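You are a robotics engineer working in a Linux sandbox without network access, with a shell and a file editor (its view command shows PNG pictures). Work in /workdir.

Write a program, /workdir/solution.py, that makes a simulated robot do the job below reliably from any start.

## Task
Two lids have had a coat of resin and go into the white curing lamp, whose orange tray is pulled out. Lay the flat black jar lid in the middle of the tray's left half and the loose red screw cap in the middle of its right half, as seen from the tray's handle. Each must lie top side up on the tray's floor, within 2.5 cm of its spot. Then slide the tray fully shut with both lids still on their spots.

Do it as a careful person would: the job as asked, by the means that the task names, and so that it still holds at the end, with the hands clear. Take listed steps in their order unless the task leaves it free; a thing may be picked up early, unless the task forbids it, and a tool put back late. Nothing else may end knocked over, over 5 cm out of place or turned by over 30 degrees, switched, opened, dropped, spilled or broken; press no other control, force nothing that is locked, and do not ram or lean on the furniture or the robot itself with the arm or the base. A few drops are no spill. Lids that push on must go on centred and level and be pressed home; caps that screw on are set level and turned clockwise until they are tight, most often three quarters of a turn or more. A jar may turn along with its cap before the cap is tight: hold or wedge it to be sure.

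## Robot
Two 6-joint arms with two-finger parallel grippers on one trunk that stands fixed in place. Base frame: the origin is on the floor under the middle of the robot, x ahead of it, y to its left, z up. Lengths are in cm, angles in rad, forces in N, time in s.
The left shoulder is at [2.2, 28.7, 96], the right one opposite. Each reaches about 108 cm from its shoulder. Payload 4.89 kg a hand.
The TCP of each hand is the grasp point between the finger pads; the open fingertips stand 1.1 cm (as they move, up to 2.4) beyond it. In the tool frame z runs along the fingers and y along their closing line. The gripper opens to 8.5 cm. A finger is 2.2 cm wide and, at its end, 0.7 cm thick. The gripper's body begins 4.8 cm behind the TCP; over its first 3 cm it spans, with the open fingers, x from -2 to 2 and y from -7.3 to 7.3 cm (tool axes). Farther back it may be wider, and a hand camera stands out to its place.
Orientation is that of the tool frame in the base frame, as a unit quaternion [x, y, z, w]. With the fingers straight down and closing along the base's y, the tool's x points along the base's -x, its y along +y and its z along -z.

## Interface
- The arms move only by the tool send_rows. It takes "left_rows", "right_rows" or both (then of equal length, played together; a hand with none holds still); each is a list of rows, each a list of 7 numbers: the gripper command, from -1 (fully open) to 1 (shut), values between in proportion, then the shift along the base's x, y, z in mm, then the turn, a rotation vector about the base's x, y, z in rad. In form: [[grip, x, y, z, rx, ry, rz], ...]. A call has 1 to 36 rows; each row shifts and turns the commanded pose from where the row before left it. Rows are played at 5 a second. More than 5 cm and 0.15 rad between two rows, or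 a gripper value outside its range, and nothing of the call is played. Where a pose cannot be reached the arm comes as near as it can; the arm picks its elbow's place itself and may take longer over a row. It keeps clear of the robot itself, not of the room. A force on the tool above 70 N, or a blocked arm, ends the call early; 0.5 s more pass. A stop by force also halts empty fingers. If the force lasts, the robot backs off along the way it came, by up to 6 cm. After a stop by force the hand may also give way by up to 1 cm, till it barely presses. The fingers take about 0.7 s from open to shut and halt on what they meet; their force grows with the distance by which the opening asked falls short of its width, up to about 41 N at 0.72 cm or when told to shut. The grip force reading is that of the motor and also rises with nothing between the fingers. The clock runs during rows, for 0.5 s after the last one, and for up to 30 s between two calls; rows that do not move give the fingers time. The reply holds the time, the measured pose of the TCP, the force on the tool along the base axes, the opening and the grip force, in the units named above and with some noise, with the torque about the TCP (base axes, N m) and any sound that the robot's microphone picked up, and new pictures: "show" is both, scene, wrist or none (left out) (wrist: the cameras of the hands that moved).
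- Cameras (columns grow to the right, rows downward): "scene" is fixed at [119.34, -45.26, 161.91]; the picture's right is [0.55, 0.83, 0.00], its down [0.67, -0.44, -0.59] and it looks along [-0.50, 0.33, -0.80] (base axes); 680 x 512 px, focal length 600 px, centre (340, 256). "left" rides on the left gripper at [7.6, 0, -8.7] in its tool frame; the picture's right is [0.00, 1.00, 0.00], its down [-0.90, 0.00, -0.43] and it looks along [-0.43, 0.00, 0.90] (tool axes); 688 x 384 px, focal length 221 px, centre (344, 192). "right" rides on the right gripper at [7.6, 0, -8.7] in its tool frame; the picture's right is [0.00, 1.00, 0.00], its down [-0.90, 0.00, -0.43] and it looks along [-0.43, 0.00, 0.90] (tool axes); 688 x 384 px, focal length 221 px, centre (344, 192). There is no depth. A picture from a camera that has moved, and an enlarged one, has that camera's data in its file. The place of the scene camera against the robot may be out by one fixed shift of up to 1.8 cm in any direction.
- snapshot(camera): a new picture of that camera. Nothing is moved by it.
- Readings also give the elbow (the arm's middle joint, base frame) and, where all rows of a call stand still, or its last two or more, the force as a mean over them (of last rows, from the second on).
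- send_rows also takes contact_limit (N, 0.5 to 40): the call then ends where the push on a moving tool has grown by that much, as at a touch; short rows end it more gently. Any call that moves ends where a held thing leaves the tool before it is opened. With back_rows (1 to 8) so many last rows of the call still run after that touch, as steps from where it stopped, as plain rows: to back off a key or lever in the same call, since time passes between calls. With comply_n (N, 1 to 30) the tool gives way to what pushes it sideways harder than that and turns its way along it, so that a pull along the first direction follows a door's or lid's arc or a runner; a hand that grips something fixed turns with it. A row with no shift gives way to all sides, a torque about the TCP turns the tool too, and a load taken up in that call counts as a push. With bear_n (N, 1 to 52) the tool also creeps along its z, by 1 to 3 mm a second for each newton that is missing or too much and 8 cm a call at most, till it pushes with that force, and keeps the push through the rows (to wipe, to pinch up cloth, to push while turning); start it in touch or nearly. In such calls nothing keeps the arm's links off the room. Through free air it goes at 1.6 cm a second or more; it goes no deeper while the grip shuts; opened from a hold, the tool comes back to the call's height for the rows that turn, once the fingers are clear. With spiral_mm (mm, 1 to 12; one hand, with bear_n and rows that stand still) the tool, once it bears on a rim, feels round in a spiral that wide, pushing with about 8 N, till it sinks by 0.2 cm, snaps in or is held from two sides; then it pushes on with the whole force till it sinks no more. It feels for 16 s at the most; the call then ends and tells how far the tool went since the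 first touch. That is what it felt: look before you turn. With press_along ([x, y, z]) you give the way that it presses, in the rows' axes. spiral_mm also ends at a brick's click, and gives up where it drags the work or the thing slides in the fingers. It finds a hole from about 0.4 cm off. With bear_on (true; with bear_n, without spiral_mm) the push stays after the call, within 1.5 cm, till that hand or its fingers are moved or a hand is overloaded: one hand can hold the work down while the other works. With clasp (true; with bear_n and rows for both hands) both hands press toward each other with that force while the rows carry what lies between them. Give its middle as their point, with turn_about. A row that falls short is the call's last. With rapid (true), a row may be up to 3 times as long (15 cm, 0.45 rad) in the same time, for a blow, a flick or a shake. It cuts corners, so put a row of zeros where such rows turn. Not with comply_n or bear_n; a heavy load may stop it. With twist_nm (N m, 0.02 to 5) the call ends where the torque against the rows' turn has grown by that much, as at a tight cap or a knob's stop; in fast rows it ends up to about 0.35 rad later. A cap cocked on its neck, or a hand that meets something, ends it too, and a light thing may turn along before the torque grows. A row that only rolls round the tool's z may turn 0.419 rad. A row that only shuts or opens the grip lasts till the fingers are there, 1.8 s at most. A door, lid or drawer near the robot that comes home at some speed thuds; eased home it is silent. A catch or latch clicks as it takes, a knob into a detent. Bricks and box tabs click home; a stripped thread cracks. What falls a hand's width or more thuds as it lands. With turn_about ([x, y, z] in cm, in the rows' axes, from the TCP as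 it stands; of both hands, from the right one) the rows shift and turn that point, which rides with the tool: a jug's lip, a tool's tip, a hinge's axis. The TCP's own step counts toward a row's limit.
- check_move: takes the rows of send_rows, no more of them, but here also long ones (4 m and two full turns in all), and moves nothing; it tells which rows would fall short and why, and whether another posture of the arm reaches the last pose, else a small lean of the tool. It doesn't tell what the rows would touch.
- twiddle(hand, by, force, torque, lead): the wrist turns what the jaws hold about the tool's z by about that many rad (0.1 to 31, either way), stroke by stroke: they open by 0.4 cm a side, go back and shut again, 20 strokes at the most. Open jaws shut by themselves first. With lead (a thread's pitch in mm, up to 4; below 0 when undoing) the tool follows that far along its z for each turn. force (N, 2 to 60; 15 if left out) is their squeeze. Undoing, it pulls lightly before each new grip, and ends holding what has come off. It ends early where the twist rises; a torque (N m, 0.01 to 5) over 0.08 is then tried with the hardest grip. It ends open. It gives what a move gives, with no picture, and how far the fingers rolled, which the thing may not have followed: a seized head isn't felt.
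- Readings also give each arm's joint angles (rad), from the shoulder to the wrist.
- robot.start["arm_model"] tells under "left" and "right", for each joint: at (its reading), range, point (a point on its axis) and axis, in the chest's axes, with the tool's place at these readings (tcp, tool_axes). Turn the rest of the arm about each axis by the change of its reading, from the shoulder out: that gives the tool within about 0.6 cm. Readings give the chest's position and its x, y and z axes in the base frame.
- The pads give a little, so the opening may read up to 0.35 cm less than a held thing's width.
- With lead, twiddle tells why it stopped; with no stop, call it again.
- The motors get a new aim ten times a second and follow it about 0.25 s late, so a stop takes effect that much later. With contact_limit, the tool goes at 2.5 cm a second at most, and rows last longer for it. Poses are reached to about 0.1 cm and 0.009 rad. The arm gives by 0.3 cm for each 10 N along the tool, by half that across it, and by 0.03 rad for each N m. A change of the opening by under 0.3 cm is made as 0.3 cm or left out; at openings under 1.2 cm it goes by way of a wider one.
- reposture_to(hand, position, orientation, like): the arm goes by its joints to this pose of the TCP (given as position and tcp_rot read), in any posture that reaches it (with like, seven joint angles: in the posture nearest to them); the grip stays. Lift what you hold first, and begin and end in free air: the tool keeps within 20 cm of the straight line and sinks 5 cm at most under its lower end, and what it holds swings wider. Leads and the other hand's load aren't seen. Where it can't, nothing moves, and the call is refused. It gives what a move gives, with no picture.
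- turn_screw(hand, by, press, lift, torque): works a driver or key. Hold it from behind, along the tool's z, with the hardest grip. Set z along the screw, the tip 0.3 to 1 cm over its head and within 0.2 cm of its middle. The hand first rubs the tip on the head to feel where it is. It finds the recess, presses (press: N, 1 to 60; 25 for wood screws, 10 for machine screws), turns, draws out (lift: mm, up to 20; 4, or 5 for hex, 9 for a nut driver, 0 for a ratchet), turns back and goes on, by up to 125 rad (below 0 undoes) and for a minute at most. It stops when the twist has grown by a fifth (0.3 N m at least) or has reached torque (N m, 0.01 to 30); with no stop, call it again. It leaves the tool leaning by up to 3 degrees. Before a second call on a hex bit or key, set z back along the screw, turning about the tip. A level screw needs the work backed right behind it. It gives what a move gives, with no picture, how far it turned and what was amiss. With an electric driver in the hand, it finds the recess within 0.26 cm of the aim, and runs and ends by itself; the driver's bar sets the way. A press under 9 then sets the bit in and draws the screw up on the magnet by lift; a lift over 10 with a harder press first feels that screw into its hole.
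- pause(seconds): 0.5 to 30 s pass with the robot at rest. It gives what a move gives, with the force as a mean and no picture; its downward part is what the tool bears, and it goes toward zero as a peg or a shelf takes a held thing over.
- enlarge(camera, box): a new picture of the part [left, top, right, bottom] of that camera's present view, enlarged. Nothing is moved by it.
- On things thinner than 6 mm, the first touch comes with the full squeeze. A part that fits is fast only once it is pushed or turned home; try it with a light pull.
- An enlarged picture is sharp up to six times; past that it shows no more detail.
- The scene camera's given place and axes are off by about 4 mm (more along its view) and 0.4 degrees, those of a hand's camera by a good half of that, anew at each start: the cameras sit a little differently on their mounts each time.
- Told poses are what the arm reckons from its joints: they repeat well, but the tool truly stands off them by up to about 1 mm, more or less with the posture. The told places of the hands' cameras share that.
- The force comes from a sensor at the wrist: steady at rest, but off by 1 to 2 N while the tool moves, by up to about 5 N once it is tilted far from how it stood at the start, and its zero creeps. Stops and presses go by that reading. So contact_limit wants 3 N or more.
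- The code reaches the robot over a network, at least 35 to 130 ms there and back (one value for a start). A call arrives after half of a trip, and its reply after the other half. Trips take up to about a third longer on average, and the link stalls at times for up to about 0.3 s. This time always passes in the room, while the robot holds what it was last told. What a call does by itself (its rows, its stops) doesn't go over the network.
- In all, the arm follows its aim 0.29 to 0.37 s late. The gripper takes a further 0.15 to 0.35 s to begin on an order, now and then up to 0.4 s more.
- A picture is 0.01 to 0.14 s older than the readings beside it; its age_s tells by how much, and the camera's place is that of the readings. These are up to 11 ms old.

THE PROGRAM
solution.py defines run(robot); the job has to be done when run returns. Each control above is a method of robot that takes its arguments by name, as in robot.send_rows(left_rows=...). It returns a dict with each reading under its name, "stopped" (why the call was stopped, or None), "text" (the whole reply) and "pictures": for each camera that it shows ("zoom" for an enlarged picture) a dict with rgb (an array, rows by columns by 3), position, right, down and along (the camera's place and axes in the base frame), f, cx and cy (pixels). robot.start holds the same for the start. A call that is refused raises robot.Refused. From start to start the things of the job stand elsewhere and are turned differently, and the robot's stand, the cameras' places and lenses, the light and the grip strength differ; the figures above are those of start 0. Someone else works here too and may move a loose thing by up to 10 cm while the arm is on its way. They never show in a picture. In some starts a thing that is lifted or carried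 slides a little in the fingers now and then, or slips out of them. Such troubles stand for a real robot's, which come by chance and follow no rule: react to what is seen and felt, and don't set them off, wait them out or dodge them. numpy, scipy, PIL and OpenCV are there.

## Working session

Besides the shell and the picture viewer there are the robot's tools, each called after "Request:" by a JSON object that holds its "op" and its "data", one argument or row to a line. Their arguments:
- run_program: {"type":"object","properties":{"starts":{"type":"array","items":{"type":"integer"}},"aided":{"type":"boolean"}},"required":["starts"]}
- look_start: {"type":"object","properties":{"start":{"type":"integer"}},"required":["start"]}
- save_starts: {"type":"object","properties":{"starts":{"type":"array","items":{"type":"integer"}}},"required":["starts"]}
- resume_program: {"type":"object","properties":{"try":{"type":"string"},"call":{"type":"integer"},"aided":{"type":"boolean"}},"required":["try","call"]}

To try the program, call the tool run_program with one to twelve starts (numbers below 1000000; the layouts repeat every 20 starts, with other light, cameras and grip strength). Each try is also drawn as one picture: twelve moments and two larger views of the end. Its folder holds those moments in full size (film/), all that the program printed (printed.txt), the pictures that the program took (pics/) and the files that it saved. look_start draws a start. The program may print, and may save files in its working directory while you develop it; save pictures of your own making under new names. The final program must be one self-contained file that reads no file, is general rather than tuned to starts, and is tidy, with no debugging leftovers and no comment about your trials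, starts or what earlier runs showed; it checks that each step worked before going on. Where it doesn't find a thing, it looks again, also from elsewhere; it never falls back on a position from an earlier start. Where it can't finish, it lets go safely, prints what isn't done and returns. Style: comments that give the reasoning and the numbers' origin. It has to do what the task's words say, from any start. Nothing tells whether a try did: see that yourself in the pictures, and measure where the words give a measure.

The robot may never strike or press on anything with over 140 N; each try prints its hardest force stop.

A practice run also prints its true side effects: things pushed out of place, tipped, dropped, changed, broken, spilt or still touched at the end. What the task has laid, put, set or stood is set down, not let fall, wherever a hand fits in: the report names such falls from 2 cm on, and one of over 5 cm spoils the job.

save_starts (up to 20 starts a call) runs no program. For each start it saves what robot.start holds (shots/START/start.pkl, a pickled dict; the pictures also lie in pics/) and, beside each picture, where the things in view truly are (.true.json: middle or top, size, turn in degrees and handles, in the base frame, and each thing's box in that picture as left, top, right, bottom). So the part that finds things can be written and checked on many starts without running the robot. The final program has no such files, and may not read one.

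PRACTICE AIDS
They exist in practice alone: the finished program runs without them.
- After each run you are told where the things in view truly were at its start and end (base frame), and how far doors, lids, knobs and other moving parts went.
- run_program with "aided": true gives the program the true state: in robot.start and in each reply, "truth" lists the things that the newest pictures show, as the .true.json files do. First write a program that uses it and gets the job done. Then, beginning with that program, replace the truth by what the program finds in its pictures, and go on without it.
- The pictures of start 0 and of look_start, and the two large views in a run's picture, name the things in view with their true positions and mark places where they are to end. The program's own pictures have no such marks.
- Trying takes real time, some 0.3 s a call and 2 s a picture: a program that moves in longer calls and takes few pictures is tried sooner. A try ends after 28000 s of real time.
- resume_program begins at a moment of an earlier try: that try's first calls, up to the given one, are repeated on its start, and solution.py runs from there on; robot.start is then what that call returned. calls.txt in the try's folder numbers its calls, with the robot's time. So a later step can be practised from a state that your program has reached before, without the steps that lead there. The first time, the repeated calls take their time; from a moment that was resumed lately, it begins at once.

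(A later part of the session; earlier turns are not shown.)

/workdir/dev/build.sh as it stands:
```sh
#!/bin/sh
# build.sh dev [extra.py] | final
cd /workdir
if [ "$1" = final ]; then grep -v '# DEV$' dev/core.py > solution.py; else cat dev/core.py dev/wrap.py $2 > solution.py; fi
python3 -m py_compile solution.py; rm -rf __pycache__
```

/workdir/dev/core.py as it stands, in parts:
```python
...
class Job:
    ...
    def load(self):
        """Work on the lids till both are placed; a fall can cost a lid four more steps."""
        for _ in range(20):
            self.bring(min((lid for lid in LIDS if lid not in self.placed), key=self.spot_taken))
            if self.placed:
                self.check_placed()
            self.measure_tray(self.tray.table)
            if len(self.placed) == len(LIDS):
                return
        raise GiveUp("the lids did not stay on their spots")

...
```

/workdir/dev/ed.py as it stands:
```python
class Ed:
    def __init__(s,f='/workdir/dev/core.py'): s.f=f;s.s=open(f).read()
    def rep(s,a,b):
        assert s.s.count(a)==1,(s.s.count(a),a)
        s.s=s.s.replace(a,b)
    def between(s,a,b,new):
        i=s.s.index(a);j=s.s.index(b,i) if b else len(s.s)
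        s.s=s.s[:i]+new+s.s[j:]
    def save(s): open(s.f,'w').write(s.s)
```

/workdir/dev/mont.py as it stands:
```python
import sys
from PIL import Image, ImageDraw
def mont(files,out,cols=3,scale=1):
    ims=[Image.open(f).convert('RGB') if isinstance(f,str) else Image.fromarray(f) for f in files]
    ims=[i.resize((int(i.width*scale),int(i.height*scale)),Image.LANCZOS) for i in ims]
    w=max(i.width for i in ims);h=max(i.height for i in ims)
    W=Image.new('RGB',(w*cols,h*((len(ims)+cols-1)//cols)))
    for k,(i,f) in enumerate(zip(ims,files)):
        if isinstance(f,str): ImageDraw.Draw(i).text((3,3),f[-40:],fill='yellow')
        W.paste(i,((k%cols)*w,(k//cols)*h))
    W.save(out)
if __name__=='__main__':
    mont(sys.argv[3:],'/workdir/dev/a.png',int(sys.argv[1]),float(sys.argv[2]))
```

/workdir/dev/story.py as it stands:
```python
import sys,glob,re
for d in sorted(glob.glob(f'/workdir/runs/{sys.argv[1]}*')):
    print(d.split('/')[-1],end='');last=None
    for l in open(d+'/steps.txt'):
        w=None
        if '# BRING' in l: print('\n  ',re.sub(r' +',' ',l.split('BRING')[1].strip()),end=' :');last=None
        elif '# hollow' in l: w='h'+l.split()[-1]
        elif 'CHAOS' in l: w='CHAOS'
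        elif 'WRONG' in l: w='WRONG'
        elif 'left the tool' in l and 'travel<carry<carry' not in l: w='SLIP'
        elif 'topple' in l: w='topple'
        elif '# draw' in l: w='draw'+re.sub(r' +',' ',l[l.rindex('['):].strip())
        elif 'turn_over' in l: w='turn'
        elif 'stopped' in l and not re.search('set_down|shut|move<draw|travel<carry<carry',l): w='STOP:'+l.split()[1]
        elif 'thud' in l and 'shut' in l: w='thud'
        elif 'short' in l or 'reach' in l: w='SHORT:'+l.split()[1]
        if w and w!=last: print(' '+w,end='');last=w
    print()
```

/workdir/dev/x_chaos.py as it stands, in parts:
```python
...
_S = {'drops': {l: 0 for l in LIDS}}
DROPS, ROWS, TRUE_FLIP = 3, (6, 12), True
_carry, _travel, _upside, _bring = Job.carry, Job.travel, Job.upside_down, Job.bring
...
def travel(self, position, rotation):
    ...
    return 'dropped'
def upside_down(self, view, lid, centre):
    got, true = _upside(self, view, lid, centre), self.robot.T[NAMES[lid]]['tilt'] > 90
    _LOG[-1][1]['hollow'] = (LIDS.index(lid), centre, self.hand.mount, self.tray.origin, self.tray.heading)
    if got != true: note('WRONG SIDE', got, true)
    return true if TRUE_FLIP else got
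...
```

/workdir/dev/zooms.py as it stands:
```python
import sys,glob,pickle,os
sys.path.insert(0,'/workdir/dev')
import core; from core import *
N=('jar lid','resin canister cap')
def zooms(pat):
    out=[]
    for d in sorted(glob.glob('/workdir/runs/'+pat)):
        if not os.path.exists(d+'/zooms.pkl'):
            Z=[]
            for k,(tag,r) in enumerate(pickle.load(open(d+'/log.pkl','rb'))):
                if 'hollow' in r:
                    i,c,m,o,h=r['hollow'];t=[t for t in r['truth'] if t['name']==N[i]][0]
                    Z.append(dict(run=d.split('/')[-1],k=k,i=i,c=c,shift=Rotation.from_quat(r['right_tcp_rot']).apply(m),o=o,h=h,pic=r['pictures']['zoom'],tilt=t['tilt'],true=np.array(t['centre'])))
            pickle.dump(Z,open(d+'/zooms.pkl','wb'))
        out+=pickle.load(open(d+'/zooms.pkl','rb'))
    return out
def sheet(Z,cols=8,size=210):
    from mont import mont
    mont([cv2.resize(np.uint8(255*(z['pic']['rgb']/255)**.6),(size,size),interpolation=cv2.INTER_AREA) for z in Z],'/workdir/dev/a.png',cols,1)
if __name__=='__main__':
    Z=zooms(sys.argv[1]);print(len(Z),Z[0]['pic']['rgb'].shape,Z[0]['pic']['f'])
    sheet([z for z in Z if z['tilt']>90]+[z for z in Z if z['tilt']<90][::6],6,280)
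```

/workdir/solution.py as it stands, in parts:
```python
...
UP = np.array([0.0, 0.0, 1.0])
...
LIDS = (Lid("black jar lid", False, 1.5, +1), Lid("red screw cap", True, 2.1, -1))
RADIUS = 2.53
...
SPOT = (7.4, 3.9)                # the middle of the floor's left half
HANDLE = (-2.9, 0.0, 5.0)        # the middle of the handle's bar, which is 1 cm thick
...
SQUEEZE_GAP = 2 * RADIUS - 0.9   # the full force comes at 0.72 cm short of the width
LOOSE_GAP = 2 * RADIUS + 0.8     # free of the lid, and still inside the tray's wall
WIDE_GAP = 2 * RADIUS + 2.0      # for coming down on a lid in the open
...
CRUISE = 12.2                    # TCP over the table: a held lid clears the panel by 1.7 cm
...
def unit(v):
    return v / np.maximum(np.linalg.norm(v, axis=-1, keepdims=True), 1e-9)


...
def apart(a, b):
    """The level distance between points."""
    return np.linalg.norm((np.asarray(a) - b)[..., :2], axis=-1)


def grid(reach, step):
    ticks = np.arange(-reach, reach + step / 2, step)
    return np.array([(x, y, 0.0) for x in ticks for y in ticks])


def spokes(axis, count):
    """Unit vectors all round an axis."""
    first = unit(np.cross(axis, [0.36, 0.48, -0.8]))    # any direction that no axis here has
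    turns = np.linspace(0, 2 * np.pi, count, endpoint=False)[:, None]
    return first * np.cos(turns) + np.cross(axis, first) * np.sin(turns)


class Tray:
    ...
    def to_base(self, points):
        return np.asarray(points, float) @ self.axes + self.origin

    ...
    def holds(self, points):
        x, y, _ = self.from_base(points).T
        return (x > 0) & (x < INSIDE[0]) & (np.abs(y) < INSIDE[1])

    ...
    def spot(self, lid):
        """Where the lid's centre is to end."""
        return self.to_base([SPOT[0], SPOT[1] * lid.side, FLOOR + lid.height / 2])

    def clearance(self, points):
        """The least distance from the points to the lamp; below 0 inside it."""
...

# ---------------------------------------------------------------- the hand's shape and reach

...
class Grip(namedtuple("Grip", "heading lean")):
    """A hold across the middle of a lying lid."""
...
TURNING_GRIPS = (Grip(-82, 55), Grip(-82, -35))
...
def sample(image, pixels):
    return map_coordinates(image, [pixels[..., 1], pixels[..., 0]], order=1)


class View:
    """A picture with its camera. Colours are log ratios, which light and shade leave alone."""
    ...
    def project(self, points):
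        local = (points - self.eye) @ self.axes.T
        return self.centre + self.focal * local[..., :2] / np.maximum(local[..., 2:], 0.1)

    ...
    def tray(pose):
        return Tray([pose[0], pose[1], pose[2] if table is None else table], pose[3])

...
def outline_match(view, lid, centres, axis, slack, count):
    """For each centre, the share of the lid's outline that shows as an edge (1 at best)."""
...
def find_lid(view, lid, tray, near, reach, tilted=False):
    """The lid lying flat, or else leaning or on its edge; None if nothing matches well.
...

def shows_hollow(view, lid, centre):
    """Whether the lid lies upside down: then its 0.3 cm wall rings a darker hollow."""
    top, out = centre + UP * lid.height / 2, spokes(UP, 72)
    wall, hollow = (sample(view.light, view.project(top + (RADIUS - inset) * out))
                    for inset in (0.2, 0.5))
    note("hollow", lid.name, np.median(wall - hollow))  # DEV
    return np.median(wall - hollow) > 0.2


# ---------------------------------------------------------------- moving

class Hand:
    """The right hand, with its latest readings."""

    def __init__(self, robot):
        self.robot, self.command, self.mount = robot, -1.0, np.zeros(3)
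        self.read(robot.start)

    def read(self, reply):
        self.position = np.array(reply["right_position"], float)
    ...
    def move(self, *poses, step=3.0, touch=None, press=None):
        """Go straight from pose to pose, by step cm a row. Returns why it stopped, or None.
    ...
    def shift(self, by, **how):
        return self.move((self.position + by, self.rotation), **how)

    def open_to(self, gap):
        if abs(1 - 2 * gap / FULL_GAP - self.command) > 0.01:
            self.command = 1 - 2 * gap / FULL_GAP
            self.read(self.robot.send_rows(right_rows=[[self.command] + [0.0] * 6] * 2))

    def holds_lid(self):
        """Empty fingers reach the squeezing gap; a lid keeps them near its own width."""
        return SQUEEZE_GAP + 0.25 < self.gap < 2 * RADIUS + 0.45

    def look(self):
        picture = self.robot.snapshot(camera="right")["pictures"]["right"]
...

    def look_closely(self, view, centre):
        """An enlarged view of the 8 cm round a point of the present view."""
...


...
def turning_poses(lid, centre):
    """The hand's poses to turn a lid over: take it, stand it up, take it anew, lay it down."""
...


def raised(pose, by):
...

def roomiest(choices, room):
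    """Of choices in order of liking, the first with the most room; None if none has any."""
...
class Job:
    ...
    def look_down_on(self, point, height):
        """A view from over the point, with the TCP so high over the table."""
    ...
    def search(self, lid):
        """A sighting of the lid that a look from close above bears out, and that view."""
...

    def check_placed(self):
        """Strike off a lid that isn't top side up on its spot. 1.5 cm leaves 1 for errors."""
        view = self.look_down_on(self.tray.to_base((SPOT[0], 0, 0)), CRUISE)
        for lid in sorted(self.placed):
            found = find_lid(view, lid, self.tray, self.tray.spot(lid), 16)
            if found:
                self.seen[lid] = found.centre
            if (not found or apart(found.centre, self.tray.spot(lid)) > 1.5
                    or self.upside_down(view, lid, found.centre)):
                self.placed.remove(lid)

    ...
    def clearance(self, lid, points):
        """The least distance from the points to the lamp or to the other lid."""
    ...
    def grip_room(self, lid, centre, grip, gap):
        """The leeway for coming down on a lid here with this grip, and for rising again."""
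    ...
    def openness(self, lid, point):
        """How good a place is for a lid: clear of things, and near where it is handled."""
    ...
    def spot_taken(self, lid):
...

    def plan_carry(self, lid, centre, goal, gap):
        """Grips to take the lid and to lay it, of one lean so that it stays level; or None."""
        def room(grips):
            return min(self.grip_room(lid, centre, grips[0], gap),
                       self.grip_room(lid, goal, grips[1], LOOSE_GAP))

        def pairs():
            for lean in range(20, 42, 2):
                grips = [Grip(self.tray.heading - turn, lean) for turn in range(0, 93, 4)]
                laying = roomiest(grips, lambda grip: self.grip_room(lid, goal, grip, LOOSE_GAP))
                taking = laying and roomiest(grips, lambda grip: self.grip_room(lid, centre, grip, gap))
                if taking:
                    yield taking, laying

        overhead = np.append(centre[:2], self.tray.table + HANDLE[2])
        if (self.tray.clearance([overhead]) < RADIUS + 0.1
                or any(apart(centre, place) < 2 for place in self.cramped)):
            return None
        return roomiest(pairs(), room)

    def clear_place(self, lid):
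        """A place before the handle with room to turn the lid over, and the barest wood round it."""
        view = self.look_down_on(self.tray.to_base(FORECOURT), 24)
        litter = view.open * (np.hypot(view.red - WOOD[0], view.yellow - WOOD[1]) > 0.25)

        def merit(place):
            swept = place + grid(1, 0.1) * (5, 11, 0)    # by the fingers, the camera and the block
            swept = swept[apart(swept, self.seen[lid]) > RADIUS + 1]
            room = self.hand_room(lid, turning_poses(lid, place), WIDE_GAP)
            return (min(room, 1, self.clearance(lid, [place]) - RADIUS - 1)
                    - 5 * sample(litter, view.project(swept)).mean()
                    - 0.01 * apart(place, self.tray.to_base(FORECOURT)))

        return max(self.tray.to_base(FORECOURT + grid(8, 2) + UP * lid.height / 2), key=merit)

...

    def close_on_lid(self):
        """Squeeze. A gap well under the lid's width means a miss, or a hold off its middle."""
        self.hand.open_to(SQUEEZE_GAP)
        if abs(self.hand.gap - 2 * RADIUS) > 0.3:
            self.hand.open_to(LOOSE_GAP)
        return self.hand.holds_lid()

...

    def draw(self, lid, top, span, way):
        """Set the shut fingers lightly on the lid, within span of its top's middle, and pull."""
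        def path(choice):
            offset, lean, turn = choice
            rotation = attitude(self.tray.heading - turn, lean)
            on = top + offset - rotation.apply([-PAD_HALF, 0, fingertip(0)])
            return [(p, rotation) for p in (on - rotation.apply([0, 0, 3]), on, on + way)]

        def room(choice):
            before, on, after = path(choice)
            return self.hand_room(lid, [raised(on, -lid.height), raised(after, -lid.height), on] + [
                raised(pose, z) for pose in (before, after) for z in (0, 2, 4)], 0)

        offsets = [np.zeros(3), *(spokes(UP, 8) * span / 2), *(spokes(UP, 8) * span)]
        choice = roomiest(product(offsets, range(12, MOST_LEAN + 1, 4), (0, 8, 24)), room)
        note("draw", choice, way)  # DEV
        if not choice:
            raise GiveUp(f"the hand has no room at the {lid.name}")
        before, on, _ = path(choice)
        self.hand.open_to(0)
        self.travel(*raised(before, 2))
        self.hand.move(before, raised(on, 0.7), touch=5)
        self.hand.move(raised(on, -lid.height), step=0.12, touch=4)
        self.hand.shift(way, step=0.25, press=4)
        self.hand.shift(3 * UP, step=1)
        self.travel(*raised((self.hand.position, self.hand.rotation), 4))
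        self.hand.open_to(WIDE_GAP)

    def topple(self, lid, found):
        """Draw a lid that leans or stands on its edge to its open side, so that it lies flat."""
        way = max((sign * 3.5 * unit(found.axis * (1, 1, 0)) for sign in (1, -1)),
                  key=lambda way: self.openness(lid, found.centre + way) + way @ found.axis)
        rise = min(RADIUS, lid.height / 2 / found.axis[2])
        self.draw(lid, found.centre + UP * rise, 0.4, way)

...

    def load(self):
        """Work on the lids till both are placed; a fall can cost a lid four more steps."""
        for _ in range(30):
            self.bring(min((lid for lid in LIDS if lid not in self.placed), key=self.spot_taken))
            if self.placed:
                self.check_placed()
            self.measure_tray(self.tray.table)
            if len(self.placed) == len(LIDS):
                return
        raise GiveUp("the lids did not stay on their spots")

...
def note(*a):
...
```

View /workdir/dev/a.png

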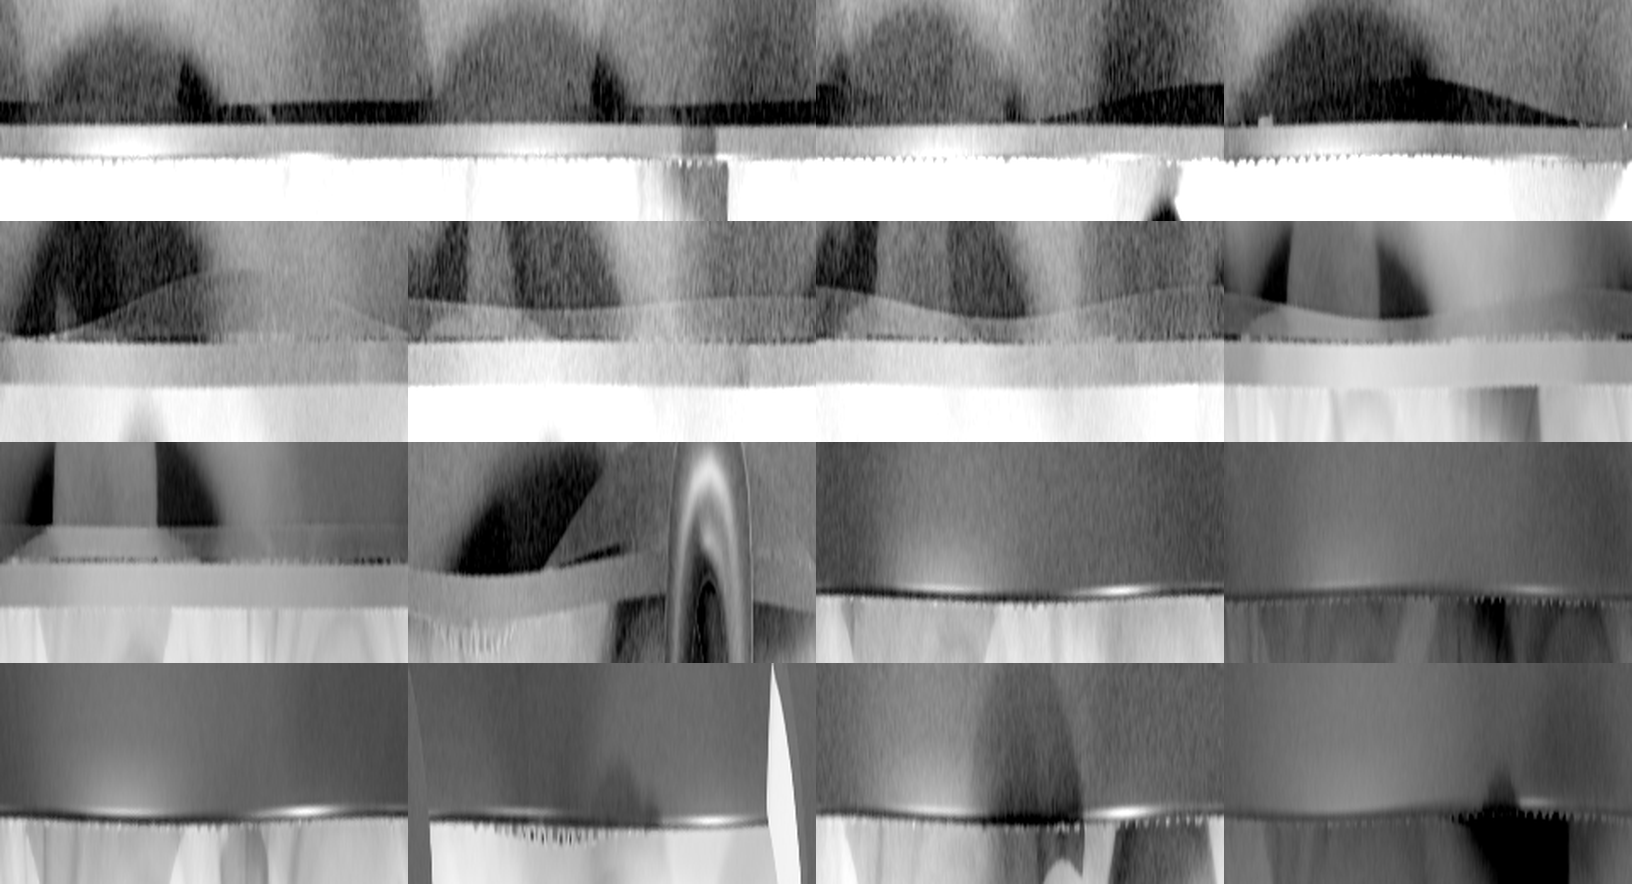

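```bash
cd /workdir && python3 - <<'E'
import sys;sys.path.insert(0,'dev')
from ed import Ed
e=Ed()
e.between('def shows_hollow(','# ------','''def shows_hollow(view, lid, centre):
    """Whether the lid in this enlarged view lies upside down.

    Then its wall is 0.3 to 0.8 lighter (log) than the hollow in it, where a top is even to 0.1.
    The wall is only 0.2 cm thick, so the outline is first fitted finely, in place and in size.
    """
    for span, step in ((0.5, 0.1), (0.15, 0.025)):
        centres = centre + grid(span, step)
        centres = np.vstack([centres + (view.eye - centres) * nearer
                             for nearer in np.linspace(-0.03, 0.03, 7)])
        centre = centres[outline_match(view, lid, centres, UP, 2 * step, 48).argmax()]
    top, out = centre + UP * lid.height / 2, spokes(UP, 120)
    wall, hollow = (sample(view.light, view.project(top + (RADIUS - inset) * out))
                    for inset in (0.13, 0.45))
    note("hollow", lid.name, np.median(wall - hollow))  # DEV
    return np.median(wall - hollow) > 0.17


''')
e.between('    def upside_down(','    def check_placed','''    def upside_down(self, view, lid, centre):
        return shows_hollow(self.hand.look_closely(view, centre), lid, centre)

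''')
e.rep('''        view = self.look_down_on(self.tray.to_base((SPOT[0], 0, 0)), CRUISE)
''','''        short_of_spots = self.tray.to_base((SPOT[0] - 3.5, 0, 0))    # so no finger hides a lid
        view = self.look_down_on(short_of_spots, CRUISE)
''')
e.between('    def plan_carry(','    def clear_place','''    def opening(self, centre):
        return LOOSE_GAP if self.tray.holds(centre) else WIDE_GAP

    def plan_carry(self, lid, centre, goal):
        """Grips to take the lid and to lay it, of one lean so that it stays level; or None."""
        def taking_room(grip):
            return self.grip_room(lid, centre, grip, self.opening(centre))

        def laying_room(grip):
            return self.grip_room(lid, goal, grip, LOOSE_GAP)

        def pairs():
            for lean in (*range(20, 42, 2), *range(18, 2, -2)):
                grips = [Grip(self.tray.heading - turn, lean) for turn in range(0, 93, 4)]
                pair = roomiest(grips, taking_room), roomiest(grips, laying_room)
                if all(pair):
                    yield pair

        overhead = np.append(centre[:2], self.tray.table + HANDLE[2])
        if (self.tray.clearance([overhead]) < RADIUS + 0.1
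                or any(apart(centre, place) < 2 for place in self.cramped)):
            return None
        return roomiest(pairs(), lambda pair: min(taking_room(pair[0]), laying_room(pair[1])))

''')
e.between('    def close_on_lid(','    def draw(self','''    def still_at(self, lid, centre):
        """False if a new look shows that the lid has been moved."""
        found = find_lid(self.hand.look(), lid, self.tray, centre, 12)
        if found and apart(found.centre, centre) > 0.7:
            self.seen[lid] = found.centre
            return False
        return True

    def close_on_lid(self):
        """Squeeze. A gap well under the lid's width means a miss, or a hold off its middle."""
        self.hand.open_to(SQUEEZE_GAP)
        if abs(self.hand.gap - 2 * RADIUS) > 0.3:
            self.hand.open_to(LOOSE_GAP)
        return self.hand.holds_lid()

    def pick(self, lid, centre, grip):
        """Take the lid, looking before coming down and before closing that it is still there."""
        pose = grip.pose(lid, centre)
        self.hand.open_to(self.opening(centre))
        if self.travel(*raised(pose, 6)) or not self.still_at(lid, centre):
            return False
        if self.hand.move(pose, touch=5) and self.hand.move(pose, step=0.2, touch=7):
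            self.cramped.append(centre)
            return False
        return self.still_at(lid, centre) and self.close_on_lid()

    def lower(self, pose):
        """Let the held lid down till it is borne. Tells whether that is at the pose's height."""
        def landed():
            return self.hand.position[2] < pose[0][2] + 0.5

        if self.hand.holds_lid():
            self.hand.move(raised(pose, 0.9), touch=5)
        for touch in (3.5, 6):    # noise, or a lid that has tipped in the fingers, ends it early
            if self.hand.holds_lid() and not landed():
                self.hand.move(raised(pose, -1.5), step=0.12, touch=touch)
        return self.hand.holds_lid() and landed()

    def carry(self, lid, centre, goal, grips):
        """Take the lid and set it down at the goal, or put it back if something is in the way."""
        if not self.pick(lid, centre, grips[0]):
            return False
        for place, grip in ((goal, grips[1]), (centre, grips[0])):
            position, rotation = grip.pose(lid, place)
            above = np.append(position[:2], self.tray.table + CRUISE)
            above -= 0.6 * self.tray.axes[0]    # up there the arm reaches 0.4 cm less far
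            laid = not self.travel(above, rotation) and self.lower((position, rotation))
            if laid or not self.hand.holds_lid():
                break
        self.seen[lid] = place if laid else np.append(self.hand.position[:2], centre[2])
        self.hand.open_to(LOOSE_GAP)
        if apart(self.hand.position, above) < 2:
            self.hand.move((above, rotation), step=1.5)
        return laid and place is goal

''')
e.between('    def topple(','    def load(','''    def draw_clear(self, lid, centre):
        """Draw a lid that the fingers can't get round into the open, by up to 4 cm."""
        ways = grid(4, 0.25)
        allowed = np.linalg.norm(ways, axis=1) <= 4
        if self.tray.holds(centre):    # more than 1 N of the pull inward would slide the tray
            allowed &= ways[:, 0] <= 0.3 * np.abs(ways[:, 1])
        ways = ways[allowed] @ self.tray.axes
        ways = ways[self.tray.holds(centre + ways) == self.tray.holds(centre)]
        self.draw(lid, centre + UP * lid.height / 2, 1.5,
                  max(ways, key=lambda way: self.openness(lid, centre + way)))

    def topple(self, lid, found):
        """Draw a lid that leans or stands on its edge to its open side, so that it lies flat."""
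        way = max((sign * 3.5 * unit(found.axis * (1, 1, 0)) for sign in (1, -1)),
                  key=lambda way: self.openness(lid, found.centre + way) + way @ found.axis)
        rise = min(RADIUS, lid.height / 2 / found.axis[2])
        self.draw(lid, found.centre + UP * rise, 0.4, way)

    def turn_over(self, lid, centre):
        """Turn the lid by two quarters. In between it stands on its edge, fenced by the fingers."""
        taken, stood, retaken, laid = turning_poses(lid, centre)
        if not self.pick(lid, centre, TURNING_GRIPS[0]):
            return
        self.hand.move(raised(taken, 3.3), raised(stood, 1.5))
        stands = self.lower(stood)
        self.hand.open_to(LOOSE_GAP)
        if stands and not self.hand.move(retaken) and self.close_on_lid():
            self.hand.move(raised(retaken, 1.5), raised(laid, 3.3))
            self.lower(laid)
            self.hand.open_to(LOOSE_GAP)

    def bring(self, lid):
        """Look how the lid lies now, and take the next step toward having it on its spot."""
        found, view = self.search(lid)
        centre = found.centre
        for other in set(LIDS) - {lid}:
            beside = find_lid(view, other, self.tray, centre, 16)
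            if beside:
                self.seen[other] = beside.centre
        if found.axis[2] < 1:
            self.topple(lid, found)
            return
        upside_down = self.upside_down(view, lid, centre)
        if not upside_down and not self.spot_taken(lid):
            grips = self.plan_carry(lid, centre, self.tray.spot(lid))
            note("plan", grips)  # DEV
            if grips:
                if self.carry(lid, centre, self.tray.spot(lid), grips):
                    self.placed.add(lid)
                return
        # It can't go straight to its spot, so it goes to the open table first.
        place = self.clear_place(lid)
        grips = self.plan_carry(lid, centre, place)
        note("plan", grips)  # DEV
        if not grips:
            self.draw_clear(lid, centre)
        elif self.carry(lid, centre, place, grips) and upside_down:
            self.turn_over(lid, place)

''')
e.rep("self.hand.shift(way, step=0.25, press=4)","self.hand.shift(way, step=0.25, press=3.5)")
e.save()
E
cat > dev/t13.py <<'E'
from zooms import *
np.set_printoptions(precision=2,suppress=True,linewidth=220)
Z=sum([zooms(p) for p in sys.argv[1:]],[]);last=[]
core.note=lambda *a:last.append(a[-1])
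Z=[z for z in Z if not 8<z['tilt']<172]
for z in Z:
    shows_hollow(View(z['pic'],z['shift']),LIDS[z['i']],z['c']);z['s']=last[-1]
S=[]
for i in(0,1):
    a=sorted([z for z in Z if z['i']==i and z['tilt']<90],key=lambda z:-z['s']);b=sorted([z for z in Z if z['i']==i and z['tilt']>90],key=lambda z:z['s'])
    print(i,len(a),np.array([z['s'] for z in a[:6]]),len(b),np.array([z['s'] for z in b[:6]]));S+=a[:2]+b[:2]
from mont import mont
mont([np.uint8(255*(z['pic']['rgb'][:,152:536]/255)**.6) for z in S],'/workdir/dev/a.png',4,.7)
E
(cd dev; python3 t13.py '009*'); grep -A7 "# draw.*-4. -4." runs/009_start42/steps.txt | cut -c1-170
dev/build.sh dev dev/x_chaos.py; sed -i 's/for _ in range(20):/for _ in range(30):/' solution.py
```

```text
0 35 [0.06 0.05 0.04 0.04 0.04 0.04] 4 [0.51 0.56 0.72 0.82]
1 15 [0.03 0.03 0.03 0.03 0.03 0.02] 6 [0.18 0.37 0.56 0.58 0.59 0.61]
      # draw (array([-0.9, -1.2,  0. ]), 48, 8) [-4. -4.  0.]
186.4 open_to<draw<carry [78.93, -11.99, 101.99] gap 0.0 F[1.0, -0.2, -1.0] [([101.4, -8.0, 80.2], 0), ([91.1, -16.7, 79.0], 180), 12.49] 
189.2 move<travel<travel [86.97, -17.42, 86.5] gap 0.0 F[1.3, 0.1, -0.9] [([101.4, -8.0, 80.2], 0), ([91.1, -16.7, 79.0], 180), 12.49] 
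191.9 move<draw<carry [89.13, -17.7, 83.17] gap 0.0 F[1.5, -0.3, -1.1] [([101.4, -8.0, 80.2], 0), ([91.1, -16.7, 79.0], 180), 12.49] 
195.6 move<draw<carry [89.19, -17.68, 81.8] gap 0.0 F[1.5, 0.1, 0.5] [([101.4, -8.0, 80.2], 0), ([91.1, -16.7, 79.1], 180), 12.49] ['stopped in row 16 (right hand): the f
201.1 move<shift<draw [85.28, -21.54, 80.39] gap 0.0 F[3.9, 1.7, 3.6] [([101.4, -8.0, 80.2], 0), ([88.2, -19.6, 80.6], 90), 12.49] 
202.8 move<shift<draw [85.3, -21.61, 83.16] gap 0.0 F[1.5, -0.1, -1.4] [([101.4, -8.0, 80.2], 0), ([88.2, -19.6, 80.6], 90), 12.49] 
205.0 move<travel<travel [85.28, -21.6, 87.18] gap 0.0 F[1.5, 0.2, -0.3] [([101.4, -8.0, 80.2], 0), ([88.2, -19.6, 80.6], 90), 12.49] 
```

```bash
cd /workdir && sed -i 's/np.median(wall - hollow) > 0.17/np.median(wall - hollow) > 0.15/' dev/core.py && sed -i 's/3, (6, 12), True/4, (6, 12), False/' dev/x_chaos.py && dev/build.sh dev dev/x_chaos.py; sed -i 's/for _ in range(20):/for _ in range(30):/' solution.py
```

```text
(no output)
```

Request:
{"op": "run_program", "data": {
  "starts": [43,44,45,46,53,60],
  "aided": true
}}

```text
start 43: the program crashed; ended at 19 s after 13 calls; force stops 0; side effects: none; picture: runs/010_start43/film.png
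truly, at the start (base frame, cm): jar lid middle [77.0, -5.0, 78.7], turned -90.0 degrees; curing lamp tray top [100.9, -12.0, 79.3], turned -90.0 degrees; resin canister cap middle [80.0, -19.0, 79.0], turned -90.0 degrees; curing lamp drawer middle [98.2, -12.0, 80.8], slid to 12.5 (shut 0.0, open 12.5); spray bottle trigger middle [38.8, 21.4, 100.5], turned to -0.0 degrees (shut 0.0, open 20.0); sanding block middle [68.0, -25.0, 79.5], turned -10.0 degrees; resin coaster middle [68.0, 2.0, 78.4], turned -50.0 degrees; spray bottle middle [40.0, 18.0, 91.5], turned -70.0 degrees; wax tin middle [52.0, 3.0, 79.2], turned -90.0 degrees; coaster mould middle [86.0, 30.0, 79.1], turned -90.0 degrees; dosing cup middle [44.0, 35.0, 82.1], turned -90.0 degrees; felt polishing pad middle [54.0, -9.0, 80.2], turned -90.0 degrees; resin coaster middle [67.0, -11.0, 78.4], turned -10.0 degrees; cotton cloth middle [36.2, -19.2, 78.1], its own corners [[23.1, -7.5, 78.1], [24.3, -31.4, 78.1], [48.5, -30.4, 78.1], [47.3, -6.5, 78.1]], 100% lying open; coaster mould middle [99.0, 29.0, 79.1], turned -90.0 degrees; sponge middle [30.0, 33.0, 79.6]
truly, at the end (base frame, cm): jar lid middle [77.0, -5.0, 78.7], turned -90.0 degrees; curing lamp tray top [100.9, -12.0, 79.3], turned -90.0 degrees; resin canister cap middle [80.0, -19.0, 79.0], turned -90.0 degrees; curing lamp drawer middle [98.2, -12.0, 80.8], slid to 12.5 (shut 0.0, open 12.5); resin coaster middle [67.0, -11.0, 78.4], turned -10.0 degrees; resin coaster middle [68.0, 2.0, 78.4], turned -50.0 degrees; sanding block middle [68.0, -25.0, 79.5], turned -10.0 degrees; felt polishing pad middle [54.0, -9.0, 80.2], turned -90.0 degrees; wax tin middle [52.0, 3.0, 79.2], turned -90.0 degrees; spirit level middle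 [102.0, 3.0, 80.0], turned -2.0 degrees; spray bottle trigger middle [38.8, 21.4, 100.5], turned to -0.0 degrees (shut 0.0, open 20.0); latex glove middle [56.9, 62.8, 84.6]; start key middle [111.0, -16.5, 87.5], slid to -0.0 (shut 0.0, open 0.2); coaster mould middle [86.0, 30.0, 79.1], turned -90.0 degrees; latex glove middle [56.0, 65.6, 85.3]; glove box middle [57.3, 61.9, 81.3], turned -84.0 degrees
truly, parts that move: curing lamp drawer slides from 0 (shut) to 125 (open) mm: 125 at the start, 125 to 125 on the way, 125 at the end; spray bottle trigger turns from 0 (shut) to 20 (open) degrees: -0 at the start, -0 to -0 on the way, -0 at the end; start key slides from 0 (shut) to 2 (open) mm: -0 at the start, -0 to -0 on the way, -0 at the end
Traceback (most recent call last):
  File "solution.py", line 853, in run
    try: _run(_Spy(robot))
         ~~~~^^^^^^^^^^^^^
  File "solution.py", line 814, in run
    job.load()
    ~~~~~~~~^^
  File "solution.py", line 770, in load
    self.bring(min((lid for lid in LIDS if lid not in self.placed), key=self.spot_taken))
    ~~~~~~~~~~^^^^^^^^^^^^^^^^^^^^^^^^^^^^^^^^^^^^^^^^^^^^^^^^^^^^^^^^^^^^^^^^^^^^^^^^^^^
  File "solution.py", line 892, in bring
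    return _bring(self, lid)
  File "solution.py", line 755, in bring
    if self.carry(lid, centre, self.tray.spot(lid), grips):
       ~~~~~~~~~~^^^^^^^^^^^^^^^^^^^^^^^^^^^^^^^^^^^^^^^^^
TypeError: carry() takes 4 positional arguments but 5 were given

start 44: the program crashed; ended at 20 s after 13 calls; force stops 0; side effects: none; picture: runs/010_start44/film.png
truly, at the start (base frame, cm): jar lid middle [82.0, -10.0, 78.7], turned -90.0 degrees; curing lamp tray top [105.9, -17.0, 79.3], turned -90.0 degrees; resin canister cap middle [85.0, -24.0, 79.0], turned -90.0 degrees; curing lamp drawer middle [103.2, -17.0, 80.8], slid to 12.5 (shut 0.0, open 12.5); spray bottle trigger middle [43.7, 16.4, 100.5], turned to -0.0 degrees (shut 0.0, open 20.0); spray bottle middle [45.0, 13.0, 91.5], turned -70.0 degrees; sanding block middle [73.0, -30.0, 79.5], turned -10.0 degrees; dosing cup middle [49.0, 30.0, 82.1], turned -90.0 degrees; wax tin middle [57.0, -2.0, 79.2], turned -90.0 degrees; sponge middle [35.0, 28.0, 79.6]; cotton cloth middle [41.2, -24.2, 78.1], its own corners [[28.1, -12.5, 78.1], [29.3, -36.4, 78.1], [53.5, -35.4, 78.1], [52.3, -11.5, 78.1]], 100% lying open; felt polishing pad middle [59.0, -14.0, 80.2], turned -90.0 degrees; stirring stick middle [37.0, -1.0, 78.1], turned -87.0 degrees; resin coaster middle [72.0, -16.0, 78.4], turned -10.0 degrees; resin coaster middle [73.0, -3.0, 78.4], turned -50.0 degrees; stirring stick middle [33.5, -1.0, 78.1], turned -91.0 degrees
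truly, at the end (base frame, cm): jar lid middle [82.0, -10.0, 78.7], turned -90.0 degrees; curing lamp tray top [105.9, -17.0, 79.3], turned -90.0 degrees; resin canister cap middle [85.0, -24.0, 79.0], turned -90.0 degrees; curing lamp drawer middle [103.2, -17.0, 80.8], slid to 12.5 (shut 0.0, open 12.5); resin coaster middle [73.0, -3.0, 78.4], turned -50.0 degrees; resin coaster middle [72.0, -16.0, 78.4], turned -10.0 degrees; sanding block middle [73.0, -30.0, 79.5], turned -10.0 degrees; felt polishing pad middle [59.0, -14.0, 80.2], turned -90.0 degrees; wax tin middle [57.0, -2.0, 79.2], turned -90.0 degrees; spirit level middle [107.0, -2.0, 80.0], turned -2.0 degrees; latex glove middle [61.9, 57.8, 84.6]; dosing cup middle [49.0, 30.0, 82.1], turned -90.0 degrees; latex glove middle [60.9, 60.6, 85.3]; glove box middle [62.3, 56.9, 81.3], turned -84.0 degrees; start key middle [116.0, -21.5, 87.5], slid to -0.0 (shut 0.0, open 0.2); coaster mould middle [91.0, 25.0, 79.1], turned -90.0 degrees
truly, parts that move: curing lamp drawer slides from 0 (shut) to 125 (open) mm: 125 at the start, 125 to 125 on the way, 125 at the end; spray bottle trigger turns from 0 (shut) to 20 (open) degrees: -0 at the start, -0 to -0 on the way, -0 at the end; start key slides from 0 (shut) to 2 (open) mm: -0 at the start, -0 to -0 on the way, -0 at the end
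Traceback (most recent call last):
  File "solution.py", line 853, in run
    try: _run(_Spy(robot))
         ~~~~^^^^^^^^^^^^^
  File "solution.py", line 814, in run
    job.load()
    ~~~~~~~~^^
  File "solution.py", line 770, in load
    self.bring(min((lid for lid in LIDS if lid not in self.placed), key=self.spot_taken))
    ~~~~~~~~~~^^^^^^^^^^^^^^^^^^^^^^^^^^^^^^^^^^^^^^^^^^^^^^^^^^^^^^^^^^^^^^^^^^^^^^^^^^^
  File "solution.py", line 892, in bring
    return _bring(self, lid)
  File "solution.py", line 755, in bring
    if self.carry(lid, centre, self.tray.spot(lid), grips):
       ~~~~~~~~~~^^^^^^^^^^^^^^^^^^^^^^^^^^^^^^^^^^^^^^^^^
TypeError: carry() takes 4 positional arguments but 5 were given

start 45: the program crashed; ended at 19 s after 13 calls; force stops 0; side effects: none; picture: runs/010_start45/film.png
truly, at the start (base frame, cm): jar lid middle [77.0, -10.0, 78.7], turned -90.0 degrees; curing lamp tray top [100.9, -17.0, 79.3], turned -90.0 degrees; resin canister cap middle [80.0, -24.0, 79.0], turned -90.0 degrees; curing lamp drawer middle [98.2, -17.0, 80.8], slid to 12.5 (shut 0.0, open 12.5); spray bottle middle [40.0, 13.0, 91.5], turned -70.0 degrees; wax tin middle [52.0, -2.0, 79.2], turned -90.0 degrees; sanding block middle [68.0, -30.0, 79.5], turned -10.0 degrees; resin coaster middle [68.0, -3.0, 78.4], turned -50.0 degrees; felt polishing pad middle [54.0, -14.0, 80.2], turned -90.0 degrees; dosing cup middle [44.0, 30.0, 82.1], turned -90.0 degrees; stirring stick middle [32.0, -1.0, 78.1], turned -87.0 degrees; resin coaster middle [67.0, -16.0, 78.4], turned -10.0 degrees; sponge middle [30.0, 28.0, 79.6]; cotton cloth middle [36.2, -24.2, 78.1], its own corners [[23.1, -12.5, 78.1], [24.3, -36.4, 78.1], [48.5,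 -35.4, 78.1], [47.3, -11.5, 78.1]], 100% lying open; coaster mould middle [86.0, 25.0, 79.1], turned -90.0 degrees
truly, at the end (base frame, cm): jar lid middle [77.0, -10.0, 78.7], turned -90.0 degrees; curing lamp tray top [100.9, -17.0, 79.3], turned -90.0 degrees; resin canister cap middle [80.0, -24.0, 79.0], turned -90.0 degrees; curing lamp drawer middle [98.2, -17.0, 80.8], slid to 12.5 (shut 0.0, open 12.5); resin coaster middle [68.0, -3.0, 78.4], turned -50.0 degrees; resin coaster middle [67.0, -16.0, 78.4], turned -10.0 degrees; sanding block middle [68.0, -30.0, 79.5], turned -10.0 degrees; felt polishing pad middle [54.0, -14.0, 80.2], turned -90.0 degrees; wax tin middle [52.0, -2.0, 79.2], turned -90.0 degrees; spirit level middle [102.0, -2.0, 80.0], turned -2.0 degrees; latex glove middle [56.9, 57.8, 84.6]; latex glove middle [55.9, 60.6, 85.3]; glove box middle [57.3, 56.9, 81.3], turned -84.0 degrees; dosing cup middle [44.0, 30.0, 82.1], turned -90.0 degrees; start key middle [111.0, -21.5, 87.5], slid to -0.0 (shut 0.0, open 0.2); coaster mould middle [86.0, 25.0, 79.1], turned -90.0 degrees
truly, parts that move: curing lamp drawer slides from 0 (shut) to 125 (open) mm: 125 at the start, 125 to 125 on the way, 125 at the end; start key slides from 0 (shut) to 2 (open) mm: -0 at the start, -0 to -0 on the way, -0 at the end
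Traceback (most recent call last):
  File "solution.py", line 853, in run
    try: _run(_Spy(robot))
         ~~~~^^^^^^^^^^^^^
  File "solution.py", line 814, in run
    job.load()
    ~~~~~~~~^^
  File "solution.py", line 770, in load
    self.bring(min((lid for lid in LIDS if lid not in self.placed), key=self.spot_taken))
    ~~~~~~~~~~^^^^^^^^^^^^^^^^^^^^^^^^^^^^^^^^^^^^^^^^^^^^^^^^^^^^^^^^^^^^^^^^^^^^^^^^^^^
  File "solution.py", line 892, in bring
    return _bring(self, lid)
  File "solution.py", line 755, in bring
    if self.carry(lid, centre, self.tray.spot(lid), grips):
       ~~~~~~~~~~^^^^^^^^^^^^^^^^^^^^^^^^^^^^^^^^^^^^^^^^^
TypeError: carry() takes 4 positional arguments but 5 were given

start 46: the program crashed; ended at 19 s after 13 calls; force stops 0; side effects: none; picture: runs/010_start46/film.png
truly, at the start (base frame, cm): jar lid middle [77.0, -5.0, 78.7], turned -90.0 degrees; curing lamp tray top [100.9, -12.0, 79.3], turned -90.0 degrees; resin canister cap middle [80.0, -19.0, 79.0], turned -90.0 degrees; curing lamp drawer middle [98.2, -12.0, 80.8], slid to 12.5 (shut 0.0, open 12.5); spray bottle middle [40.0, 18.0, 91.5], turned -70.0 degrees; wax tin middle [52.0, 3.0, 79.2], turned -90.0 degrees; dosing cup middle [44.0, 35.0, 82.1], turned -90.0 degrees; sanding block middle [68.0, -25.0, 79.5], turned -10.0 degrees; resin coaster middle [68.0, 2.0, 78.4], turned -50.0 degrees; felt polishing pad middle [54.0, -9.0, 80.2], turned -90.0 degrees; stirring stick middle [32.0, 4.0, 78.1], turned -87.0 degrees; sponge middle [30.0, 33.0, 79.6]; cotton cloth middle [36.2, -19.2, 78.1], its own corners [[23.1, -7.5, 78.1], [24.3, -31.4, 78.1], [48.5, -30.4, 78.1], [47.3, -6.5, 78.1]], 100% lying open; stirring stick middle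 [28.5, 4.0, 78.1], turned -91.0 degrees; resin coaster middle [67.0, -11.0, 78.4], turned -10.0 degrees; stirring stick middle [25.0, 4.0, 78.1], turned -95.0 degrees
truly, at the end (base frame, cm): jar lid middle [77.0, -5.0, 78.7], turned -90.0 degrees; curing lamp tray top [100.9, -12.0, 79.3], turned -90.0 degrees; resin canister cap middle [80.0, -19.0, 79.0], turned -90.0 degrees; curing lamp drawer middle [98.2, -12.0, 80.8], slid to 12.5 (shut 0.0, open 12.5); resin coaster middle [68.0, 2.0, 78.4], turned -50.0 degrees; resin coaster middle [67.0, -11.0, 78.4], turned -10.0 degrees; sanding block middle [68.0, -25.0, 79.5], turned -10.0 degrees; felt polishing pad middle [54.0, -9.0, 80.2], turned -90.0 degrees; wax tin middle [52.0, 3.0, 79.2], turned -90.0 degrees; spirit level middle [102.0, 3.0, 80.0], turned -2.0 degrees; dosing cup middle [44.0, 35.0, 82.1], turned -90.0 degrees; latex glove middle [56.9, 62.8, 84.6]; latex glove middle [56.0, 65.6, 85.3]; start key middle [111.0, -16.5, 87.5], slid to -0.0 (shut 0.0, open 0.2); spray bottle middle [40.0, 18.0, 91.5], turned -70.0 degrees; coaster mould middle [86.0, 30.0, 79.1], turned -90.0 degrees
truly, parts that move: curing lamp drawer slides from 0 (shut) to 125 (open) mm: 125 at the start, 125 to 125 on the way, 125 at the end; start key slides from 0 (shut) to 2 (open) mm: -0 at the start, -0 to -0 on the way, -0 at the end
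Traceback (most recent call last):
  File "solution.py", line 853, in run
    try: _run(_Spy(robot))
         ~~~~^^^^^^^^^^^^^
  File "solution.py", line 814, in run
    job.load()
    ~~~~~~~~^^
  File "solution.py", line 770, in load
    self.bring(min((lid for lid in LIDS if lid not in self.placed), key=self.spot_taken))
    ~~~~~~~~~~^^^^^^^^^^^^^^^^^^^^^^^^^^^^^^^^^^^^^^^^^^^^^^^^^^^^^^^^^^^^^^^^^^^^^^^^^^^
  File "solution.py", line 892, in bring
    return _bring(self, lid)
  File "solution.py", line 755, in bring
    if self.carry(lid, centre, self.tray.spot(lid), grips):
       ~~~~~~~~~~^^^^^^^^^^^^^^^^^^^^^^^^^^^^^^^^^^^^^^^^^
TypeError: carry() takes 4 positional arguments but 5 were given

start 53: the program crashed; ended at 20 s after 13 calls; force stops 0; side effects: none; picture: runs/010_start53/film.png
truly, at the start (base frame, cm): jar lid middle [82.0, -10.0, 78.7], turned -90.0 degrees; curing lamp tray top [105.9, -17.0, 79.3], turned -90.0 degrees; resin canister cap middle [85.0, -24.0, 79.0], turned -90.0 degrees; curing lamp drawer middle [103.2, -17.0, 80.8], slid to 12.5 (shut 0.0, open 12.5); spray bottle trigger middle [43.7, 16.4, 100.5], turned to -0.0 degrees (shut 0.0, open 20.0); spray bottle middle [45.0, 13.0, 91.5], turned -70.0 degrees; wax tin middle [57.0, -2.0, 79.2], turned -90.0 degrees; resin coaster middle [73.0, -3.0, 78.4], turned -50.0 degrees; felt polishing pad middle [59.0, -14.0, 80.2], turned -90.0 degrees; dosing cup middle [49.0, 30.0, 82.1], turned -90.0 degrees; cotton cloth middle [41.2, -24.2, 78.1], its own corners [[28.1, -12.5, 78.1], [29.3, -36.4, 78.1], [53.5, -35.4, 78.1], [52.3, -11.5, 78.1]], 100% lying open; resin coaster middle [72.0, -16.0, 78.4], turned -10.0 degrees; sanding block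 middle [73.0, -30.0, 79.5], turned -10.0 degrees; stirring stick middle [37.0, -1.0, 78.1], turned -87.0 degrees; coaster mould middle [91.0, 25.0, 79.1], turned -90.0 degrees; stirring stick middle [33.5, -1.0, 78.1], turned -91.0 degrees
truly, at the end (base frame, cm): jar lid middle [82.0, -10.0, 78.7], turned -90.0 degrees; curing lamp tray top [105.9, -17.0, 79.3], turned -90.0 degrees; resin canister cap middle [85.0, -24.0, 79.0], turned -90.0 degrees; curing lamp drawer middle [103.2, -17.0, 80.8], slid to 12.5 (shut 0.0, open 12.5); resin coaster middle [72.0, -16.0, 78.4], turned -10.0 degrees; resin coaster middle [73.0, -3.0, 78.4], turned -50.0 degrees; sanding block middle [73.0, -30.0, 79.5], turned -10.0 degrees; felt polishing pad middle [59.0, -14.0, 80.2], turned -90.0 degrees; wax tin middle [57.0, -2.0, 79.2], turned -90.0 degrees; spirit level middle [107.0, -2.0, 80.0], turned -2.0 degrees; spray bottle trigger middle [43.7, 16.4, 100.5], turned to -0.0 degrees (shut 0.0, open 20.0); glove box middle [62.3, 56.9, 81.3], turned -84.0 degrees; dosing cup middle [49.0, 30.0, 82.1], turned -90.0 degrees; start key middle [116.0, -21.5, 87.5], slid to -0.0 (shut 0.0, open 0.2); coaster mould middle [91.0, 25.0, 79.1], turned -90.0 degrees; curing lamp middle [120.0, -17.0, 82.7], turned -90.0 degrees
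truly, parts that move: curing lamp drawer slides from 0 (shut) to 125 (open) mm: 125 at the start, 125 to 125 on the way, 125 at the end; spray bottle trigger turns from 0 (shut) to 20 (open) degrees: -0 at the start, -0 to -0 on the way, -0 at the end; start key slides from 0 (shut) to 2 (open) mm: -0 at the start, -0 to -0 on the way, -0 at the end
Traceback (most recent call last):
  File "solution.py", line 853, in run
    try: _run(_Spy(robot))
         ~~~~^^^^^^^^^^^^^
  File "solution.py", line 814, in run
    job.load()
    ~~~~~~~~^^
  File "solution.py", line 770, in load
    self.bring(min((lid for lid in LIDS if lid not in self.placed), key=self.spot_taken))
    ~~~~~~~~~~^^^^^^^^^^^^^^^^^^^^^^^^^^^^^^^^^^^^^^^^^^^^^^^^^^^^^^^^^^^^^^^^^^^^^^^^^^^
  File "solution.py", line 892, in bring
    return _bring(self, lid)
  File "solution.py", line 755, in bring
    if self.carry(lid, centre, self.tray.spot(lid), grips):
       ~~~~~~~~~~^^^^^^^^^^^^^^^^^^^^^^^^^^^^^^^^^^^^^^^^^
TypeError: carry() takes 4 positional arguments but 5 were given

start 60: the program crashed; ended at 20 s after 13 calls; force stops 0; side effects: none; picture: runs/010_start60/film.png
truly, at the start (base frame, cm): jar lid middle [82.0, -10.0, 78.7], turned -90.0 degrees; curing lamp tray top [105.9, -17.0, 79.3], turned -90.0 degrees; resin canister cap middle [85.0, -24.0, 79.0], turned -90.0 degrees; curing lamp drawer middle [103.2, -17.0, 80.8], slid to 12.5 (shut 0.0, open 12.5); spray bottle middle [45.0, 13.0, 91.5], turned -70.0 degrees; sanding block middle [73.0, -30.0, 79.5], turned -10.0 degrees; wax tin middle [57.0, -2.0, 79.2], turned -90.0 degrees; dosing cup middle [49.0, 30.0, 82.1], turned -90.0 degrees; resin coaster middle [73.0, -3.0, 78.4], turned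 -50.0 degrees; cotton cloth middle [41.2, -24.2, 78.1], its own corners [[28.1, -12.5, 78.1], [29.3, -36.4, 78.1], [53.5, -35.4, 78.1], [52.3, -11.5, 78.1]], 100% lying open; felt polishing pad middle [59.0, -14.0, 80.2], turned -90.0 degrees; coaster mould middle [91.0, 25.0, 79.1], turned -90.0 degrees; resin coaster middle [72.0, -16.0, 78.4], turned -10.0 degrees; sponge middle [35.0, 28.0, 79.6]; stirring stick middle [37.0, -1.0, 78.1], turned -87.0 degrees; stirring stick middle [33.5, -1.0, 78.1], turned -91.0 degrees
truly, at the end (base frame, cm): jar lid middle [82.0, -10.0, 78.7], turned -90.0 degrees; curing lamp tray top [105.9, -17.0, 79.3], turned -90.0 degrees; resin canister cap middle [85.0, -24.0, 79.0], turned -90.0 degrees; curing lamp drawer middle [103.2, -17.0, 80.8], slid to 12.5 (shut 0.0, open 12.5); resin coaster middle [73.0, -3.0, 78.4], turned -50.0 degrees; resin coaster middle [72.0, -16.0, 78.4], turned -10.0 degrees; sanding block middle [73.0, -30.0, 79.5], turned -10.0 degrees; felt polishing pad middle [59.0, -14.0, 80.2], turned -90.0 degrees; wax tin middle [57.0, -2.0, 79.2], turned -90.0 degrees; spirit level middle [107.0, -2.0, 80.0], turned -2.0 degrees; latex glove middle [61.9, 57.8, 84.6]; latex glove middle [61.0, 60.6, 85.3]; spray bottle trigger middle [43.7, 16.4, 100.5], turned to -0.0 degrees (shut 0.0, open 20.0); glove box middle [62.3, 56.9, 81.3], turned -84.0 degrees; dosing cup middle [49.0, 30.0, 82.1], turned -90.0 degrees; start key middle [116.0, -21.5, 87.5], slid to -0.0 (shut 0.0, open 0.2)
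truly, parts that move: curing lamp drawer slides from 0 (shut) to 125 (open) mm: 125 at the start, 125 to 125 on the way, 125 at the end; start key slides from 0 (shut) to 2 (open) mm: -0 at the start, -0 to -0 on the way, -0 at the end; spray bottle trigger turns from 0 (shut) to 20 (open) degrees: -0 at the start, -0 to -0 on the way, -0 at the end
Traceback (most recent call last):
  File "solution.py", line 853, in run
    try: _run(_Spy(robot))
         ~~~~^^^^^^^^^^^^^
  File "solution.py", line 814, in run
    job.load()
    ~~~~~~~~^^
  File "solution.py", line 770, in load
    self.bring(min((lid for lid in LIDS if lid not in self.placed), key=self.spot_taken))
    ~~~~~~~~~~^^^^^^^^^^^^^^^^^^^^^^^^^^^^^^^^^^^^^^^^^^^^^^^^^^^^^^^^^^^^^^^^^^^^^^^^^^^
  File "solution.py", line 892, in bring
    return _bring(self, lid)
  File "solution.py", line 755, in bring
    if self.carry(lid, centre, self.tray.spot(lid), grips):
       ~~~~~~~~~~^^^^^^^^^^^^^^^^^^^^^^^^^^^^^^^^^^^^^^^^^
TypeError: carry() takes 4 positional arguments but 5 were given
```

```bash
cd /workdir && python3 dev/story.py 010 | sed -E 's/ h-?0\.0[0-9]//g'
```

```text
010_start43
   bla [-17. 7. 0.7] 0 12.50 :
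010_start44
   bla [-16.9 7.1 0.7] 0 12.50 :
010_start45
   bla [-17. 6.9 0.8] 0 12.50 :
010_start46
   bla [-16.8 6.8 0.8] 0 12.50 :
010_start53
   bla [-16.9 7.1 0.7] 0 12.50 :
010_start60
   bla [-16.9 6.9 0.6] 0 12.50 :
```

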